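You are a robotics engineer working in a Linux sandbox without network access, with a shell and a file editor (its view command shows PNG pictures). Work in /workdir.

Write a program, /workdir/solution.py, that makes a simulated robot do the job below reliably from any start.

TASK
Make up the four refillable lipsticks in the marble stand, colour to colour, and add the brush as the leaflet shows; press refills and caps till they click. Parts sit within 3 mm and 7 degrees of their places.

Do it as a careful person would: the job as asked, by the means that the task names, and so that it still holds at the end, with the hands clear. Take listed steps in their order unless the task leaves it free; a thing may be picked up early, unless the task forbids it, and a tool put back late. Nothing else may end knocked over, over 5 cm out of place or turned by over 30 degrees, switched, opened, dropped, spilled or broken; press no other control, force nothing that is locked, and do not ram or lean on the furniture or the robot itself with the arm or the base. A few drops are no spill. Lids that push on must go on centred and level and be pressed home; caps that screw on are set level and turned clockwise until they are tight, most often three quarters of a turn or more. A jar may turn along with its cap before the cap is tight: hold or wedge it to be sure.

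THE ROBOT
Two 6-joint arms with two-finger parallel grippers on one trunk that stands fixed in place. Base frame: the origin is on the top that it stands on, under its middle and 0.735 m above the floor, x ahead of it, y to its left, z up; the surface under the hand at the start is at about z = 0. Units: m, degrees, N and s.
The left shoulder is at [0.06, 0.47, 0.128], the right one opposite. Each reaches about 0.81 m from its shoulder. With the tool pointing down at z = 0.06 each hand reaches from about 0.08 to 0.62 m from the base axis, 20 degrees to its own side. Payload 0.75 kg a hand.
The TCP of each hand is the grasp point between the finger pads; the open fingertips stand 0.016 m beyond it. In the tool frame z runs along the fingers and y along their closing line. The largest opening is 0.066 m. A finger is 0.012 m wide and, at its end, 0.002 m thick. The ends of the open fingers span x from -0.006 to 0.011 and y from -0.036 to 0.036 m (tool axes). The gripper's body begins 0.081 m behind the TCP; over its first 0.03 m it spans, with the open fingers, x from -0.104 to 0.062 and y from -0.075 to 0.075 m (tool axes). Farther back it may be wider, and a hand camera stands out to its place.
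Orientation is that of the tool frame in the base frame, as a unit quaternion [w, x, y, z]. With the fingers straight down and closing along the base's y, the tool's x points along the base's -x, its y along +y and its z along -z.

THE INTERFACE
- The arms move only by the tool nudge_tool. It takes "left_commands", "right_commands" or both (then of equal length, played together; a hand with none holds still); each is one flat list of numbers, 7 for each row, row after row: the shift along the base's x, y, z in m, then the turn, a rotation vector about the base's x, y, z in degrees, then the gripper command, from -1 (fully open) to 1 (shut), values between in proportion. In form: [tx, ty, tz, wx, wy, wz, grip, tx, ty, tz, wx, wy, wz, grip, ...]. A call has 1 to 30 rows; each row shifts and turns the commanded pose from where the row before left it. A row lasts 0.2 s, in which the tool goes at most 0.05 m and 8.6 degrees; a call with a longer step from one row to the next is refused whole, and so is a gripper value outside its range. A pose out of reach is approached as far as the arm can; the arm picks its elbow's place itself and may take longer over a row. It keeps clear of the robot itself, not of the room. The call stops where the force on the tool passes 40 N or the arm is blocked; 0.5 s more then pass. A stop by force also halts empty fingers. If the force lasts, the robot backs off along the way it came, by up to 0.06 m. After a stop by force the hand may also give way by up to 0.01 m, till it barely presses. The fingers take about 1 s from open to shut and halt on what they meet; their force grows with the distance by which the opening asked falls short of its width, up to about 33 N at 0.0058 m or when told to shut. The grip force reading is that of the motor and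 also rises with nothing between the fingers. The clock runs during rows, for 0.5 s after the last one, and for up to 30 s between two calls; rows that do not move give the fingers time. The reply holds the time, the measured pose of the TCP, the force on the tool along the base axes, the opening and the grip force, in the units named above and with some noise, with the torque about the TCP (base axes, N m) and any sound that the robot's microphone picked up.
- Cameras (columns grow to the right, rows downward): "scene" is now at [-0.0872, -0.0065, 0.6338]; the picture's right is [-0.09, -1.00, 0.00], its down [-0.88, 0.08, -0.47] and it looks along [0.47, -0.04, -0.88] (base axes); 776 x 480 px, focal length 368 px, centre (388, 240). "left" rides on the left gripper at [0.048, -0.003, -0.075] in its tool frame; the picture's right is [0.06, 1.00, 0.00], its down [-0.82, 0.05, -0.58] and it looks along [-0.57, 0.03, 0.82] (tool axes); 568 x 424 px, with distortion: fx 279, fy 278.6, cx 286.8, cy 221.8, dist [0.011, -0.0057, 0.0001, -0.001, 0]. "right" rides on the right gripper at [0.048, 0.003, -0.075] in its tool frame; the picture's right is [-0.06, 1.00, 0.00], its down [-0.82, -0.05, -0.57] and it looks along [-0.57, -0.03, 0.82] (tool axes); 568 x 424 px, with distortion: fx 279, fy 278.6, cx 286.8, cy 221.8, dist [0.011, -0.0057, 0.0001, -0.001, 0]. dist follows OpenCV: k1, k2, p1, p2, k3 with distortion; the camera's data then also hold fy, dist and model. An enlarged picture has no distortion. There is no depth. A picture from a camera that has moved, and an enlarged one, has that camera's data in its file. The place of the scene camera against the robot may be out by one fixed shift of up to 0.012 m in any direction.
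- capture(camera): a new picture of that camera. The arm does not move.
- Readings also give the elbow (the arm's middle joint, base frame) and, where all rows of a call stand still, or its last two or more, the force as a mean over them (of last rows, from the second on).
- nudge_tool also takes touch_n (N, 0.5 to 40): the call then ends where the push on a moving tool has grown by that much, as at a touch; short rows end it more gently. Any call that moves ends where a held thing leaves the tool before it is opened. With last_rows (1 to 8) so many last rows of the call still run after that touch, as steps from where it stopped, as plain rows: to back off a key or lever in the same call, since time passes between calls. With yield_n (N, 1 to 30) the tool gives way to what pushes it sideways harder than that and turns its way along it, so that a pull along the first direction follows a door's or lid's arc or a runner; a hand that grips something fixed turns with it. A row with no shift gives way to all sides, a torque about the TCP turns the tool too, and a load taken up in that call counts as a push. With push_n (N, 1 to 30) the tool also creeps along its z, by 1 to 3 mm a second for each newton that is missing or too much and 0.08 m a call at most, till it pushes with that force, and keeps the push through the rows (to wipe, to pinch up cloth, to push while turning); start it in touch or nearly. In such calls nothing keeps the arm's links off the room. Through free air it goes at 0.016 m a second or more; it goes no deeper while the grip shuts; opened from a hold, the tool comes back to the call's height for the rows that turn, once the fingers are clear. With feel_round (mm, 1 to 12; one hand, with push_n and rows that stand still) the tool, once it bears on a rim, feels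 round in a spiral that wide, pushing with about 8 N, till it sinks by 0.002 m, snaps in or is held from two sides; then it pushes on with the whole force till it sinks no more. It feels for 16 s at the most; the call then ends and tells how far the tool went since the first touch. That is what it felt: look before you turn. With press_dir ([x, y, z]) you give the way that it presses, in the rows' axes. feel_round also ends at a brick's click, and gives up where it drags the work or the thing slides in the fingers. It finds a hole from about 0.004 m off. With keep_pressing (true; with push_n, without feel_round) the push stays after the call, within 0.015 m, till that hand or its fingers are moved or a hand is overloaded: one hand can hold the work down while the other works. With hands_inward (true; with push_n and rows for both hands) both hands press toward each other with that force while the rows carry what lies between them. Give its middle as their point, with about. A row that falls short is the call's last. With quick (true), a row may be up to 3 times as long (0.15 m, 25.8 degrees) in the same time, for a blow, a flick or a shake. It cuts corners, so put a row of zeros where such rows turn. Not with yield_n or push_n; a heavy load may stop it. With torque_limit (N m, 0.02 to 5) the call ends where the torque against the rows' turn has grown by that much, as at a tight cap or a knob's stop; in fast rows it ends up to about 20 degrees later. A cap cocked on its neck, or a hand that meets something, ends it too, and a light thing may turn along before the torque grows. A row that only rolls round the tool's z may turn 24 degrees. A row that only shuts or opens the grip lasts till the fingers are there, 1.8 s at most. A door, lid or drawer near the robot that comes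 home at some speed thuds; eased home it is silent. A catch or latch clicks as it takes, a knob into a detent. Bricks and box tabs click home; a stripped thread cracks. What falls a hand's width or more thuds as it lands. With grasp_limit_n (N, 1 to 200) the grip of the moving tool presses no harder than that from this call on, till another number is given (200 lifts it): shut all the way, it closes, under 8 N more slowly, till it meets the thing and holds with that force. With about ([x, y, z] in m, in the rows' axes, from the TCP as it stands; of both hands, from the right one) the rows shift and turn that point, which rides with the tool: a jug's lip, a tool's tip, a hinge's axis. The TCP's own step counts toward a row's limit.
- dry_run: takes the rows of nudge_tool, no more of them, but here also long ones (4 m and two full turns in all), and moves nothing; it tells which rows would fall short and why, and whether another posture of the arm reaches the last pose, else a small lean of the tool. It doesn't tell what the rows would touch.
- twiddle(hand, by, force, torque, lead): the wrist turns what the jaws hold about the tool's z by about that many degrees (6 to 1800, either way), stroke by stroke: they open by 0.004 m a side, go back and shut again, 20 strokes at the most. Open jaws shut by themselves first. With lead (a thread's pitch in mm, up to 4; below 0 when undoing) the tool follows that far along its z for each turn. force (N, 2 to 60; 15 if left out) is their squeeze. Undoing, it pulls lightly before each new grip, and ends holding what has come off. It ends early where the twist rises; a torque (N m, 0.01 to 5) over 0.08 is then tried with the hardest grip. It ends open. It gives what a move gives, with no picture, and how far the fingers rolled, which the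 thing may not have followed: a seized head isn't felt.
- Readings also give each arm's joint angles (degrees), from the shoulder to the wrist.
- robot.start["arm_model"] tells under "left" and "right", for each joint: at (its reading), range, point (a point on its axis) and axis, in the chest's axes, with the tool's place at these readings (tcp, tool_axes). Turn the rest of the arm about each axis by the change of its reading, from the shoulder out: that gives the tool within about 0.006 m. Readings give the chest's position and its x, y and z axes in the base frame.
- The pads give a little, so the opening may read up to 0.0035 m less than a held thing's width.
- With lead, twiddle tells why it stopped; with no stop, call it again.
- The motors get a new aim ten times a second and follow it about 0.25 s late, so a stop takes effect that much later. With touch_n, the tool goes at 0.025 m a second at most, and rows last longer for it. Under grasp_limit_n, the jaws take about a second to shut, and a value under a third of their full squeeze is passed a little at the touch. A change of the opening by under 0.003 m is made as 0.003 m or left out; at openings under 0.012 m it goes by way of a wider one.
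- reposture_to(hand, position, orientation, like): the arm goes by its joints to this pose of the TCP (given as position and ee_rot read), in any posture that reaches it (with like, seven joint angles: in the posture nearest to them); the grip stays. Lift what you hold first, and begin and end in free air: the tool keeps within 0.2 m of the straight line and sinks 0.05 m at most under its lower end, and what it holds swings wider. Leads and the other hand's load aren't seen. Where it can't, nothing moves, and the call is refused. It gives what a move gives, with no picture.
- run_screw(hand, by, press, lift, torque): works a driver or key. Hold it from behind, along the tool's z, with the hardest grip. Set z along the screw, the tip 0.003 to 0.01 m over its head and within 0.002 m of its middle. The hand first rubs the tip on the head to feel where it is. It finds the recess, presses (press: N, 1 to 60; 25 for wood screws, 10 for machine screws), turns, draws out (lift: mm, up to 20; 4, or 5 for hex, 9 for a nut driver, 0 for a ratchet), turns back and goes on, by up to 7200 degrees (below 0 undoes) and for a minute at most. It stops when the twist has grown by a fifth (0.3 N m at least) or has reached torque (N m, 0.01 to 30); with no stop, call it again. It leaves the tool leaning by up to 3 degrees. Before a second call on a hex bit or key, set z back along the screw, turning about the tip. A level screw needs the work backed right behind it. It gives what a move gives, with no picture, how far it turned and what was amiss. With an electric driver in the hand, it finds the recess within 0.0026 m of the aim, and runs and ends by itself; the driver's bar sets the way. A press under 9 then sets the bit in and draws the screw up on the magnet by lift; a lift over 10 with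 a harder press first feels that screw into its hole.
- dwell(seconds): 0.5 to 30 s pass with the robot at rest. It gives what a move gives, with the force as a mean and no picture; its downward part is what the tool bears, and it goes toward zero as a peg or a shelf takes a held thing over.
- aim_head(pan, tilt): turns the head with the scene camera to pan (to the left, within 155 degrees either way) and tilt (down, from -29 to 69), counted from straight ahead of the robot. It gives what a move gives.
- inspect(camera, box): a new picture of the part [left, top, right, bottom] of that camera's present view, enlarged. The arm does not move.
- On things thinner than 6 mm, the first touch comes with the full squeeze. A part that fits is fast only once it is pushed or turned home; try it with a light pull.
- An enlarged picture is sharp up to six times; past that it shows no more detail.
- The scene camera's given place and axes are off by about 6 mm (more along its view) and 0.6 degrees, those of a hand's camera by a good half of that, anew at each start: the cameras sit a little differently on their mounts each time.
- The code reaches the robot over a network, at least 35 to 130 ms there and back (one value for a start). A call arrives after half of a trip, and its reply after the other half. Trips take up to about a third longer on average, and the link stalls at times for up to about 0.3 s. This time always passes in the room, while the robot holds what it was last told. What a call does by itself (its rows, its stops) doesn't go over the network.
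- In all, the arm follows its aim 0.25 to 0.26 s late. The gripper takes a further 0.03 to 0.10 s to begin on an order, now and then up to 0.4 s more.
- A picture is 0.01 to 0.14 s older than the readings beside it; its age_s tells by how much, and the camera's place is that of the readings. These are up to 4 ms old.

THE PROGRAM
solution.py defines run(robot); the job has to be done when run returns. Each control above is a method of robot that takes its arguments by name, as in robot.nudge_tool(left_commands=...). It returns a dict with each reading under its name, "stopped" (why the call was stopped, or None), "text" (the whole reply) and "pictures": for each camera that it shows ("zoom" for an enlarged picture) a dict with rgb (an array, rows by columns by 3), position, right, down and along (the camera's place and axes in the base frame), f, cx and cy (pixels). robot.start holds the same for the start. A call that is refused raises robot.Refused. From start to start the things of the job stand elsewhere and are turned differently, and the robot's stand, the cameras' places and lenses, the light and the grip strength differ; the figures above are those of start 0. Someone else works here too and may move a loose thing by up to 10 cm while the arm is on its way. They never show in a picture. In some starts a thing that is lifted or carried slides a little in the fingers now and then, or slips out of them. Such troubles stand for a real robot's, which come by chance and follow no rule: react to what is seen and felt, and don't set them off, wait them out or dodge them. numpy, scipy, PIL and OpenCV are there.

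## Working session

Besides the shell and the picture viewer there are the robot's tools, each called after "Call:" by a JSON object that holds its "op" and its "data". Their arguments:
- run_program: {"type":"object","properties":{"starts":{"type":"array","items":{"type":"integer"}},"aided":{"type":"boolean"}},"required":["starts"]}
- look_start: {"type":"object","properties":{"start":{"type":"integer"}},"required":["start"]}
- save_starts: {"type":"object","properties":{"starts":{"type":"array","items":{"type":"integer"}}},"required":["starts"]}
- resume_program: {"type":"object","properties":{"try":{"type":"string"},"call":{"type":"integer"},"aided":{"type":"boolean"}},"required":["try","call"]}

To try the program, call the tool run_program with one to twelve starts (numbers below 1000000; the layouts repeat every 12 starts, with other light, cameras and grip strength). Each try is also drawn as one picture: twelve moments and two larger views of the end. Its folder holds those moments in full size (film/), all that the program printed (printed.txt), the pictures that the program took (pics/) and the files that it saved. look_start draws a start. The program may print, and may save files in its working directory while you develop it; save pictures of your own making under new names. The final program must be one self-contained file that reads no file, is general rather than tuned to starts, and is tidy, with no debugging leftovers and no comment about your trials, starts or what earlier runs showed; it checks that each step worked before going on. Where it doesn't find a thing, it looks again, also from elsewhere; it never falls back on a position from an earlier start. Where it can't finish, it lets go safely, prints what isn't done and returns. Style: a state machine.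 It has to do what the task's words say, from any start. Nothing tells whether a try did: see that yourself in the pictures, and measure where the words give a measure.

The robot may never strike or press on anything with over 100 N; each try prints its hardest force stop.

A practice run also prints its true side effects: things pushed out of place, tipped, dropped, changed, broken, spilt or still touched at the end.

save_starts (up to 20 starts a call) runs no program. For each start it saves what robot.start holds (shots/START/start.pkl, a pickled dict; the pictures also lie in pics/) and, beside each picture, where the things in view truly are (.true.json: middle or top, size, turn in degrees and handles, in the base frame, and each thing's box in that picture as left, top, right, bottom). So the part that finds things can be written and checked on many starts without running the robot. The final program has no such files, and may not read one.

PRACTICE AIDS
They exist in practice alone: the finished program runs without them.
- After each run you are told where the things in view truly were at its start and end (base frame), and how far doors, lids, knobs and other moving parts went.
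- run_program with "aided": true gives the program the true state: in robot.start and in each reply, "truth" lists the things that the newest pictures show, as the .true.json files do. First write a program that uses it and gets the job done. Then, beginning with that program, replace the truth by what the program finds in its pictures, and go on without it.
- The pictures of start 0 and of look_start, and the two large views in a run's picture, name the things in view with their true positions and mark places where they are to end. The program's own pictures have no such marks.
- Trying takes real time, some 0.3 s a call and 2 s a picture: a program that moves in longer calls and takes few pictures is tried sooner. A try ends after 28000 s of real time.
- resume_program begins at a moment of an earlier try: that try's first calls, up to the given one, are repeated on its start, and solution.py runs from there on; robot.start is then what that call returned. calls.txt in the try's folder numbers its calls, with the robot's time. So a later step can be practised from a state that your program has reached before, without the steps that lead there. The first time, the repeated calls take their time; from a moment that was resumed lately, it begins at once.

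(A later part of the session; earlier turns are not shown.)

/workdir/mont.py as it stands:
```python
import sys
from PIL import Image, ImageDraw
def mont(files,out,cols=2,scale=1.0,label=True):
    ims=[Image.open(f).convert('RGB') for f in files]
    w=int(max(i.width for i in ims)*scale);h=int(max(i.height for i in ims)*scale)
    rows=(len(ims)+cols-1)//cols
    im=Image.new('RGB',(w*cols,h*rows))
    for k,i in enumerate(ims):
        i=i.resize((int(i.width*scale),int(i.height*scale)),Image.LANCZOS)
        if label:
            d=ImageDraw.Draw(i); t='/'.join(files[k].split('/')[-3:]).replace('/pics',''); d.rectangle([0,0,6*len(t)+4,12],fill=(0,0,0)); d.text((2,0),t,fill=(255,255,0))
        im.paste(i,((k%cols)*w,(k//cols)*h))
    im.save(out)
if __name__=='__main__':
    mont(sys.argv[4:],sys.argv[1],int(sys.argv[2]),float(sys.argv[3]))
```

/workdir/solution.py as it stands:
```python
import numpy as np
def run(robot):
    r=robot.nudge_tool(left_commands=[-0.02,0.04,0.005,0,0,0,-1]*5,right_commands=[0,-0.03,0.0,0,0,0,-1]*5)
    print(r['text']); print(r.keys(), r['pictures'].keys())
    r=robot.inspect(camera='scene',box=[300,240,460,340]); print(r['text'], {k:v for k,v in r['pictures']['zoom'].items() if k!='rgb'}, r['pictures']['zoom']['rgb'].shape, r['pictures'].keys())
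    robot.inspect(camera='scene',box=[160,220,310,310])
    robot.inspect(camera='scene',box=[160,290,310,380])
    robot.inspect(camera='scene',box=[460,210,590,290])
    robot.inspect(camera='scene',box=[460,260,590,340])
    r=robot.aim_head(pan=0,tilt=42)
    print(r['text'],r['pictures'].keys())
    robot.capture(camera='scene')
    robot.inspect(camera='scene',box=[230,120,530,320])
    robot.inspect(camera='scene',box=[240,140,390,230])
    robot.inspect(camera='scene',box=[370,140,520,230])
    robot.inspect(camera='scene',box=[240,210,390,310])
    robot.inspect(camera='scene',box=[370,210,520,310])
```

View /workdir/v/a.png

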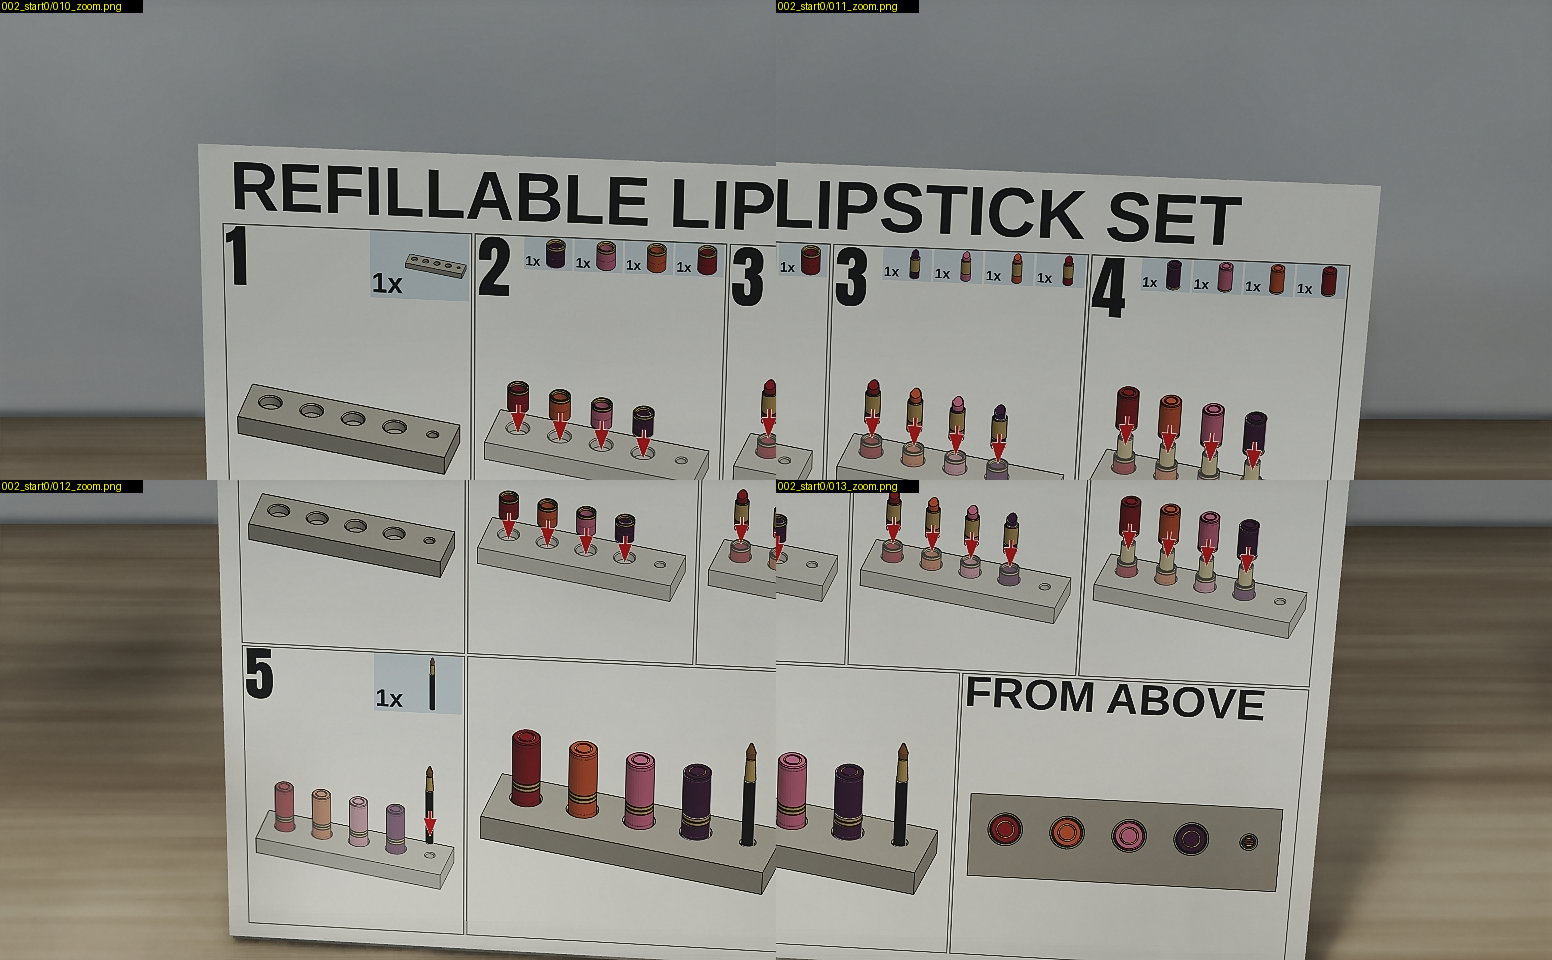

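View /workdir/v/b.png

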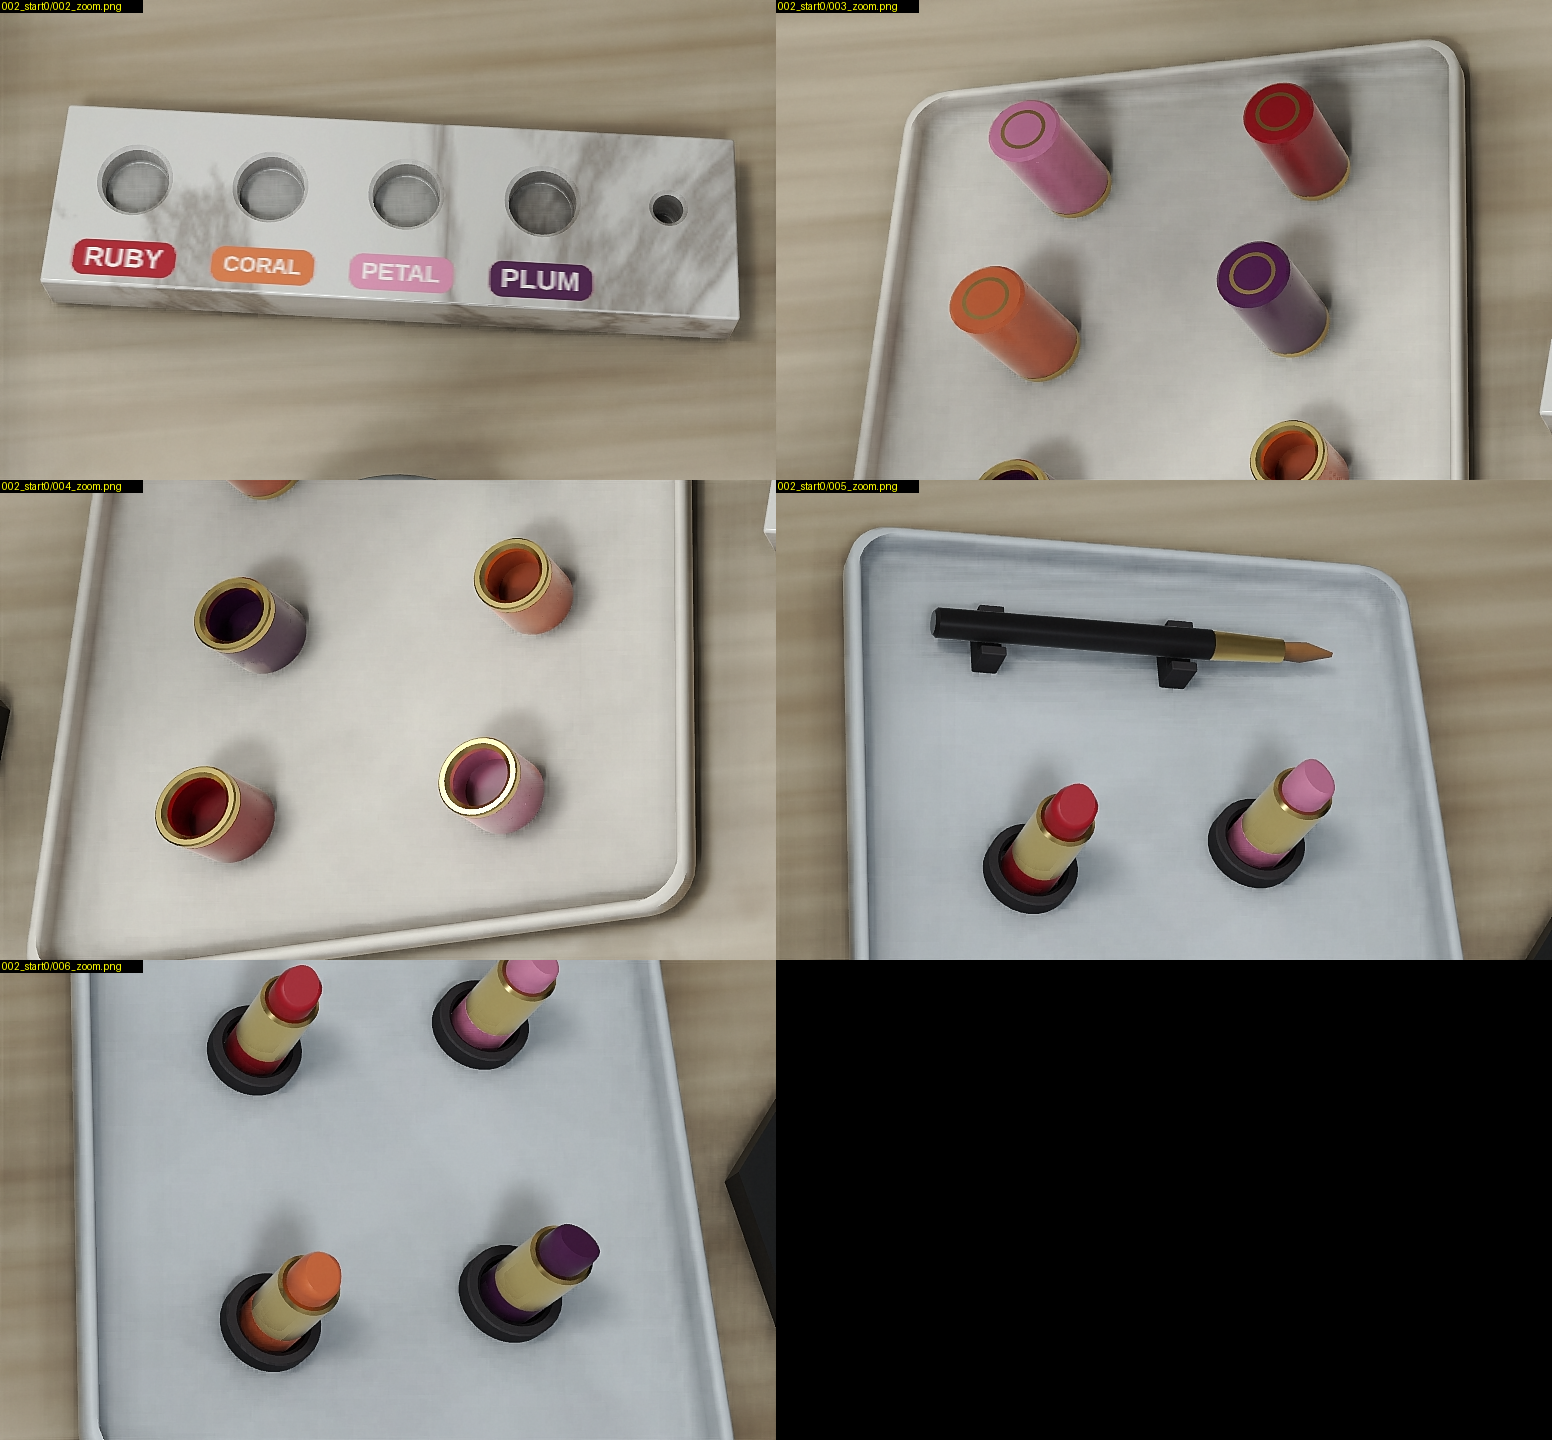

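```bash
cd /workdir; cat > base0.py <<'E'
import numpy as np, pickle, json
from scipy.spatial.transform import Rotation as Rot
def qR(q): return Rot.from_quat([q[1],q[2],q[3],q[0]]).as_matrix()
def Rz(d): return Rot.from_rotvec([0,0,np.radians(d)]).as_matrix()
def Rx(d): return Rot.from_rotvec([np.radians(d),0,0]).as_matrix()
def Ry(d): return Rot.from_rotvec([0,np.radians(d),0]).as_matrix()
DOWN=np.diag([-1.,1,-1])
LOG=[]
class Arm:
    def __init__(s,robot,name):
        s.robot=robot;s.n=name;s.g=-1;s.upd(robot.start)
    def upd(s,r):
        s.r=r;s.p=np.array(r[s.n+'_position']);s.R=qR(r[s.n+'_ee_rot']);s.q=np.array(r[s.n+'_joint angles']);s.F=np.array(r[s.n+'_force']);s.gap=r[s.n+'_finger_gap']
    def rows(s,rows,**k):
        r=s.robot.nudge_tool(**{s.n+'_commands':[float(x) for row in rows for x in row]},**k); s.upd(r)
        LOG.append(('move',s.n,np.array(rows),k,{a:b for a,b in r.items() if a not in('pictures',)}))
        return r
    def rel(s,d,w=(0,0,0),n=None,hold=0,step=0.03,**k):
        d=np.array(d,float);w=np.array(w,float)
        n=n or int(max(1,np.ceil(np.linalg.norm(d)/step),np.ceil(np.linalg.norm(w)/8)))
        return s.rows([[*(d/n),*(w/n),s.g]]*n+[[0]*6+[s.g]]*hold,**k)
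    def to(s,p,R=None,it=2,**k):
        for i in range(it):
            w=np.degrees(Rot.from_matrix(R@s.R.T).as_rotvec()) if R is not None else (0,0,0)
            r=s.rel(np.array(p)-s.p,w,hold=2,**k)
        return r
    def grip(s,g,**k):
        s.g=g; return s.rows([[0]*6+[g]]*2,**k)
    def show(s,t=''):
        print(t,'t=%.1f'%s.r['clock'],np.round(s.p*1000,1),np.round(np.degrees(Rot.from_matrix(s.R@DOWN.T).as_rotvec()),1),'F',s.F,'q',s.q[[0,1,3,4,5,6]],'gap',s.gap,s.r['stopped'] or '')
def save():
    pickle.dump(LOG,open('log.pkl','wb'))
E
cat > e.py <<'E'
def run(robot):
    L=Arm(robot,'left');R=Arm(robot,'right')
    R.rel([0,-0.15,0])
    L.to([0.16,0.015,0.075],DOWN@Rz(8)); L.show('at')
    robot.capture(camera='left'); robot.capture(camera='scene')
    for i in range(4): L.rel([0,0,0],n=5); L.show('wait')
    for ax in range(3):
        for d in [1,1,1,1,1,1,-1,-1,-1,-1,-1,-1,-1,-1,-1,-1,1,1,1,1]:
            v=np.zeros(3);v[ax]=d*0.001
            L.rel(v,hold=1); L.show('ax%d %d'%(ax,d))
    L.grip(0.3); L.show()
    robot.capture(camera='left')
    L.grip(1); L.show()
    robot.capture(camera='left')
    r=robot.inspect(camera='left',box=[200,120,370,250]); print(r['text'])
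    save()
E
cat base0.py e.py > solution.py
```

```text
(no output)
```

Call:
{"op": "run_program", "data": {"starts": [0]}}

```text
start 0: the program ran to its end; ended at 73 s after 74 calls; force stops 0; side effects: none; picture: runs/003_start0/film.png
truly, at the start (base frame, m): marble stand middle [0.15, -0.011, 0.013], turned -98.0 degrees; lipstick case middle [0.058, 0.287, 0.019], turned -88.0 degrees; lipstick case middle [0.123, 0.197, 0.019], turned -88.0 degrees; lipstick case middle [0.059, 0.202, 0.019], turned -88.0 degrees; lipstick case middle [0.118, 0.284, 0.019], turned -88.0 degrees; short lip brush middle [0.225, -0.282, 0.017], turned -10.0 degrees; lipstick refill middle [0.154, -0.234, 0.032], turned -100.0 degrees; refill case cap middle [0.241, 0.203, 0.028], turned -88.0 degrees; lipstick refill middle [0.07, -0.219, 0.032], turned -50.0 degrees; refill case cap middle [0.18, 0.293, 0.028], turned -88.0 degrees; lipstick refill middle [0.156, -0.306, 0.032], turned 0.0 degrees; refill case cap middle [0.242, 0.289, 0.028], turned -88.0 degrees; lipstick refill middle [0.072, -0.29, 0.032], turned 50.0 degrees; refill case cap middle [0.181, 0.207, 0.028], turned -88.0 degrees; refill leaflet middle [0.523, 0.021, 0.133], turned -94.0 degrees; case tray middle [0.15, 0.246, 0.008], turned -88.0 degrees
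truly, at the end (base frame, m): marble stand middle [0.15, -0.011, 0.013], turned -98.0 degrees; lipstick case middle [0.058, 0.287, 0.019], turned -88.0 degrees; lipstick case middle [0.123, 0.197, 0.019], turned -88.0 degrees; lipstick case middle [0.059, 0.202, 0.019], turned -88.0 degrees; lipstick case middle [0.118, 0.284, 0.019], turned -88.0 degrees; short lip brush middle [0.225, -0.282, 0.017], turned -10.0 degrees; lipstick refill middle [0.154, -0.234, 0.032], turned -100.0 degrees; refill case cap middle [0.241, 0.203, 0.028], turned -88.0 degrees; lipstick refill middle [0.07, -0.219, 0.032], turned -50.0 degrees; refill case cap middle [0.18, 0.293, 0.028], turned -88.0 degrees; lipstick refill middle [0.156, -0.306, 0.032], turned 0.0 degrees; refill case cap middle [0.242, 0.289, 0.028], turned -88.0 degrees; lipstick refill middle [0.072, -0.29, 0.032], turned 50.0 degrees; refill case cap middle [0.181, 0.207, 0.028], turned -88.0 degrees; case tray middle [0.15, 0.246, 0.008], turned -88.0 degrees; refill tray middle [0.138, -0.267, 0.009], turned -100.0 degrees
7.7 25.7 84.3  0.2 70.5 69.7] gap 0.0659 
ax2 1 t=52.2 [157.8  16.8  70.3] [ 0.5  0.2 -7.9] F [ 0.3 -1.7 -0.4] q [77.7 25.7 84.3  0.2 70.6 69.7] gap 0.0659 
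ax2 1 t=53.2 [157.7  17.2  70.3] [ 0.6  0.2 -7.9] F [ 1.  -3.2  0.3] q [77.7 25.7 84.3  0.2 70.7 69.7] gap 0.0659 
ax2 1 t=54.1 [157.8  18.   70.5] [ 0.8  0.3 -7.9] F [-0.3 -1.5 -1.1] q [77.7 25.7 84.3  0.2 70.9 69.7] gap 0.0659 
ax2 1 t=55.1 [157.5  18.7  70.6] [ 1.   0.5 -7.9] F [ 0.2  0.2 -1.3] q [77.7 25.6 84.3  0.2 71.1 69.7] gap 0.0659 
ax2 1 t=56.1 [157.5  18.7  70.8] [ 0.9  0.5 -7.9] F [ 0.6 -1.4 -0.8] q [77.7 25.6 84.3  0.2 71.1 69.7] gap 0.0659 
ax2 -1 t=57.2 [157.5  18.7  70.9] [ 0.9  0.5 -7.9] F [ 0.3 -1.5  0. ] q [77.7 25.6 84.3  0.2 71.1 69.7] gap 0.0659 
ax2 -1 t=58.2 [157.6  18.4  71. ] [ 0.8  0.5 -7.9] F [ 0.7 -2.8  0.4] q [77.7 25.6 84.3  0.2 71.1 69.7] gap 0.0659 
ax2 -1 t=59.2 [157.9  17.8  70.9] [ 0.7  0.3 -7.9] F [ 0.8 -3.3  0.2] q [77.7 25.6 84.3  0.2 70.9 69.7] gap 0.0659 
ax2 -1 t=60.1 [158.1  17.3  71.1] [ 0.5  0.2 -7.9] F [ 0.7 -1.7  0.6] q [77.7 25.6 84.3  0.2 70.7 69.7] gap 0.0659 
ax2 -1 t=61.1 [158.2  17.   71.1] [ 0.5  0.2 -7.9] F [ 0.6 -2.5 -0.3] q [77.7 25.6 84.3  0.2 70.6 69.7] gap 0.0659 
ax2 -1 t=62.0 [158.2  17.1  71. ] [ 0.5  0.2 -7.9] F [-0.4 -2.1  0.2] q [77.7 25.6 84.4  0.2 70.6 69.7] gap 0.0659 
ax2 -1 t=63.0 [158.4  16.2  70.3] [ 0.2  0.1 -7.9] F [ 1.  -2.9  1.1] q [77.7 25.6 84.5  0.2 70.2 69.7] gap 0.0659 
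ax2 -1 t=64.0 [158.4  16.2  70.2] [ 0.1  0.2 -7.9] F [ 0.5 -2.2  1.3] q [77.7 25.6 84.5  0.2 70.1 69.7] gap 0.0659 
ax2 -1 t=64.9 [158.5  15.8  70. ] [ 0.   0.1 -7.9] F [ 0.3 -2.3  0.9] q [77.7 25.6 84.5  0.2 70.  69.7] gap 0.0659 
ax2 -1 t=65.9 [158.5  15.6  69.7] [-0.1  0.1 -7.9] F [ 0.2 -2.4  1.5] q [77.7 25.6 84.6  0.2 69.8 69.7] gap 0.0659 
ax2 1 t=66.9 [158.4  16.   69.2] [ 0.   0.1 -7.9] F [ 1.  -3.4  1.8] q [77.7 25.6 84.7  0.2 69.8 69.7] gap 0.0659 
ax2 1 t=67.8 [158.2  16.5  69.3] [ 0.2  0.2 -7.9] F [-0.8  0.   0.9] q [77.7 25.6 84.7  0.2 70.  69.7] gap 0.0659 
ax2 1 t=68.8 [158.2  16.9  69.2] [ 0.2  0.2 -7.9] F [-0.1 -1.3  0.5] q [77.7 25.6 84.7  0.2 70.  69.7] gap 0.0659 
ax2 1 t=69.8 [158.   17.5  69.2] [ 0.5  0.2 -7.9] F [ 0.1  0.9 -0.2] q [77.7 25.6 84.7  0.2 70.2 69.7] gap 0.0659 
 t=71.3 [158.3  17.6  69.2] [ 0.5  0.1 -8. ] F [ 0.4 -1.1 -0.2] q [77.7 25.6 84.7  0.1 70.2 69.7] gap 0.0234 
 t=72.7 [158.4  17.4  69.2] [ 0.5  0.1 -8. ] F [-0.5 -1.   0.6] q [77.7 25.6 84.7  0.1 70.1 69.7] gap 0.0 
3.24 times; it has an f, cx and cy of its own
```

```bash
cd /workdir; head -46 runs/003_start0/printed.txt | cut -c1-130; ls runs/003_start0 runs/003_start0/pics; P=runs/003_start0/pics;  python3 mont.py v/a.png 2 1 $(ls $P/*.png | grep -v 000_)
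```

```text
at t=5.5 [159.5  15.   75.7] [-0.2  0.  -7.7] F [-0.2 -0.2  1.8] q [77.6 25.2 84.   0.1 70.6 69.8] gap 0.0659 
wait t=7.2 [159.4  15.3  75.3] [-0.2  0.  -7.7] F [-0.6 -0.6  0.7] q [77.6 25.2 84.   0.1 70.6 69.8] gap 0.0659 
wait t=8.7 [159.1  15.5  74.7] [-0.1  0.  -7.7] F [ 0.  -0.2  2. ] q [77.6 25.3 84.   0.1 70.6 69.8] gap 0.0659 
wait t=10.3 [159.   15.7  74.4] [-0.1  0.  -7.8] F [-0.9  0.2  0.5] q [77.6 25.3 84.1  0.1 70.6 69.8] gap 0.0659 
wait t=11.9 [159.   15.8  74.2] [ 0.   0.1 -7.8] F [-0.3 -0.7  1.2] q [77.6 25.3 84.1  0.1 70.6 69.8] gap 0.0659 
ax0 1 t=12.8 [159.1  15.6  74.1] [ 0.   0.1 -7.8] F [0.2 0.3 1.5] q [77.6 25.3 84.1  0.1 70.6 69.8] gap 0.0659 
ax0 1 t=13.8 [159.1  15.6  73.9] [ 0.   0.1 -7.9] F [-0.6  0.3  1.6] q [77.6 25.3 84.1  0.1 70.6 69.6] gap 0.0659 
ax0 1 t=14.7 [159.1  15.7  73.7] [ 0.   0.1 -8.1] F [-1.1  1.9  0.7] q [77.6 25.4 84.1  0.1 70.6 69.5] gap 0.0659 
ax0 1 t=15.7 [159.8  15.9  73.1] [ 0.1  0.1 -8.1] F [-0.6  1.4 -0.3] q [77.6 25.4 84.1  0.1 70.6 69.4] gap 0.0659 
ax0 1 t=16.7 [160.7  16.   73.2] [ 0.1  0.1 -8.1] F [-0.8  1.   1.2] q [77.5 25.4 84.1  0.1 70.6 69.2] gap 0.0659 
ax0 1 t=17.6 [161.2  16.3  73. ] [ 0.1  0.1 -8.1] F [0.5 1.1 0.7] q [77.4 25.4 84.1  0.1 70.6 69.1] gap 0.0659 
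ax0 -1 t=18.6 [161.4  16.4  72.9] [ 0.1  0.1 -8.1] F [0.3 0.  0.6] q [77.3 25.5 84.1  0.1 70.6 69.1] gap 0.0659 
ax0 -1 t=19.5 [161.4  16.4  72.8] [ 0.1  0.1 -8.1] F [-1.2 -0.7  1.2] q [77.3 25.5 84.2  0.1 70.5 69.1] gap 0.0659 
ax0 -1 t=20.5 [161.5  16.3  72.6] [ 0.1  0.1 -8.1] F [ 0.4 -0.9  2.1] q [77.3 25.5 84.2  0.1 70.5 69.1] gap 0.0659 
ax0 -1 t=21.5 [161.5  16.3  72.5] [ 0.   0.1 -8.1] F [ 0.9 -2.2  1.5] q [77.3 25.5 84.2  0.1 70.4 69.1] gap 0.0659 
ax0 -1 t=22.4 [161.6  16.4  72.2] [ 0.1  0.1 -8.1] F [ 0.8 -1.8  1.6] q [77.3 25.5 84.2  0.1 70.4 69.1] gap 0.0659 
ax0 -1 t=23.4 [161.5  16.6  72. ] [ 0.1  0.1 -7.9] F [ 1.  -1.4  0.8] q [77.3 25.5 84.3  0.1 70.4 69.3] gap 0.0659 
ax0 -1 t=24.4 [161.   16.6  71.8] [ 0.1  0.2 -7.8] F [ 0.5 -3.1  1.5] q [77.4 25.5 84.3  0.1 70.4 69.5] gap 0.0659 
ax0 -1 t=25.3 [159.3  17.   70.9] [ 0.2  0.2 -7.8] F [ 0.2 -4.4  0.2] q [77.6 25.5 84.5  0.1 70.3 69.7] gap 0.0659 
ax0 -1 t=26.3 [158.9  17.   70.8] [ 0.2  0.2 -7.8] F [ 0.5 -3.   0.6] q [77.6 25.5 84.5  0.1 70.3 69.7] gap 0.0659 
ax0 -1 t=27.2 [157.4  16.8  70.6] [ 0.3  0.1 -7.8] F [ 1.5 -3.   0.9] q [77.8 25.5 84.6  0.2 70.2 69.9] gap 0.0659 
ax0 1 t=28.2 [157.3  16.9  70.6] [ 0.3  0.1 -7.8] F [ 0.2 -0.3  0.4] q [77.8 25.5 84.6  0.2 70.3 69.9] gap 0.0659 
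ax0 1 t=29.1 [157.3  16.9  70.5] [ 0.3  0.1 -7.8] F [ 0.1 -0.7  0.8] q [77.8 25.5 84.6  0.2 70.3 69.9] gap 0.0659 
ax0 1 t=30.1 [157.2  16.9  70.5] [ 0.3  0.1 -7.8] F [ 0.  -0.1 -0.1] q [77.8 25.5 84.6  0.2 70.3 69.9] gap 0.0659 
ax0 1 t=31.1 [157.2  17.   70.5] [ 0.3  0.1 -7.8] F [-1.9  0.7 -0.8] q [77.8 25.5 84.6  0.2 70.3 69.9] gap 0.0659 
ax1 1 t=32.0 [157.3  17.1  70.4] [ 0.3  0.1 -7.9] F [-0.7 -2.6  0.3] q [77.8 25.5 84.6  0.2 70.3 69.8] gap 0.0659 
ax1 1 t=33.0 [157.3  17.6  70. ] [ 0.5  0.2 -7.9] F [ 0.5 -3.9  0.9] q [77.8 25.5 84.7  0.2 70.3 69.8] gap 0.0659 
ax1 1 t=34.0 [156.9  18.6  68.5] [ 0.6  0.2 -7.9] F [ 0.1 -5.   0.3] q [77.8 25.5 85.   0.2 70.1 69.8] gap 0.0659 
ax1 1 t=34.9 [157.   19.7  67.4] [ 0.7  0.3 -7.9] F [ 0.6 -6.8  0.2] q [77.8 25.5 85.3  0.2 70.  69.8] gap 0.0659 
ax1 1 t=35.9 [156.7  20.9  66.1] [ 0.8  0.3 -7.9] F [ 1.5 -5.4 -1. ] q [77.8 25.4 85.6  0.2 69.9 69.8] gap 0.0659 
ax1 1 t=36.8 [156.5  22.1  64.9] [ 1.   0.5 -7.9] F [ 0.2 -7.2 -0.9] q [77.8 25.4 85.9  0.2 69.8 69.8] gap 0.0659 
ax1 -1 t=37.8 [156.6  22.1  65. ] [ 1.   0.5 -8. ] F [-0.1 -3.6  0. ] q [77.8 25.4 85.9  0.2 69.8 69.7] gap 0.0659 
ax1 -1 t=38.8 [156.6  22.1  65.1] [ 0.9  0.5 -8. ] F [-0.8 -1.5 -1.3] q [77.8 25.4 85.9  0.2 69.8 69.7] gap 0.0659 
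ax1 -1 t=39.7 [156.6  22.3  65.3] [ 1.   0.5 -8. ] F [-0.2  0.3 -2.1] q [77.8 25.4 85.9  0.2 69.9 69.7] gap 0.0659 
ax1 -1 t=40.7 [156.6  22.3  65.7] [ 1.1  0.5 -8. ] F [-0.9  3.6 -1.8] q [77.8 25.4 85.8  0.2 70.  69.7] gap 0.0659 
ax1 -1 t=41.6 [156.9  21.3  66.5] [ 0.9  0.3 -8. ] F [-1.4  4.1 -1.3] q [77.8 25.4 85.6  0.2 70.  69.7] gap 0.0659 
ax1 -1 t=42.6 [157.3  19.9  68.4] [ 0.7  0.3 -8. ] F [-0.8  5.5 -1.7] q [77.7 25.4 85.2  0.2 70.2 69.7] gap 0.0659 
ax1 -1 t=43.6 [157.4  19.7  68.6] [ 0.7  0.3 -8. ] F [-1.9  5.5 -0.7] q [77.7 25.4 85.2  0.2 70.2 69.7] gap 0.0659 
ax1 -1 t=44.5 [157.5  18.3  70.1] [ 0.6  0.2 -8. ] F [-1.7  6.5 -0.5] q [77.7 25.4 84.8  0.2 70.4 69.7] gap 0.0659 
ax1 -1 t=45.5 [157.9  16.8  70.5] [ 0.6  0.2 -8. ] F [-1.2  6.7 -0.3] q [77.7 25.7 84.3  0.2 70.6 69.7] gap 0.0659 
ax1 -1 t=46.5 [157.9  16.6  70.6] [ 0.5  0.2 -8. ] F [-0.8  5.7 -1.3] q [77.7 25.7 84.3  0.2 70.6 69.7] gap 0.0659 
ax1 1 t=47.4 [158.   16.4  70.7] [ 0.5  0.2 -8. ] F [-1.3  6.3 -0.7] q [77.7 25.7 84.2  0.2 70.6 69.7] gap 0.0659 
ax1 1 t=48.4 [158.   16.3  70.7] [ 0.5  0.2 -8. ] F [-0.3  1.2  0.7] q [77.7 25.7 84.2  0.2 70.6 69.7] gap 0.0659 
ax1 1 t=49.4 [158.2  16.   70.5] [ 0.3  0.1 -8. ] F [ 0.3 -1.1  0.9] q [77.7 25.7 84.2  0.2 70.5 69.7] gap 0.0659 
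ax1 1 t=50.3 [158.2  16.   70.4] [ 0.3  0.2 -7.9] F [ 0.1 -2.4  0.8] q [77.7 25.7 84.3  0.2 70.5 69.7] gap 0.0659 
ax2 1 t=51.3 [158.2  16.1  70.4] [ 0.3  0.2 -7.9] F [ 0.4 -2.5  0.4] q [77.7 25.7 84.3  0.2 70.5 69.7] gap 0.0659 
runs/003_start0:
calls.txt
film
film.png
log.pkl
pics
printed.txt
solution.py

runs/003_start0/pics:
000_left.json
000_left.png
000_right.json
000_right.png
000_scene.json
000_scene.png
005_left.json
005_left.png
006_scene.json
006_scene.png
083_left.json
083_left.png
085_left.json
085_left.png
086_zoom.json
086_zoom.png
```

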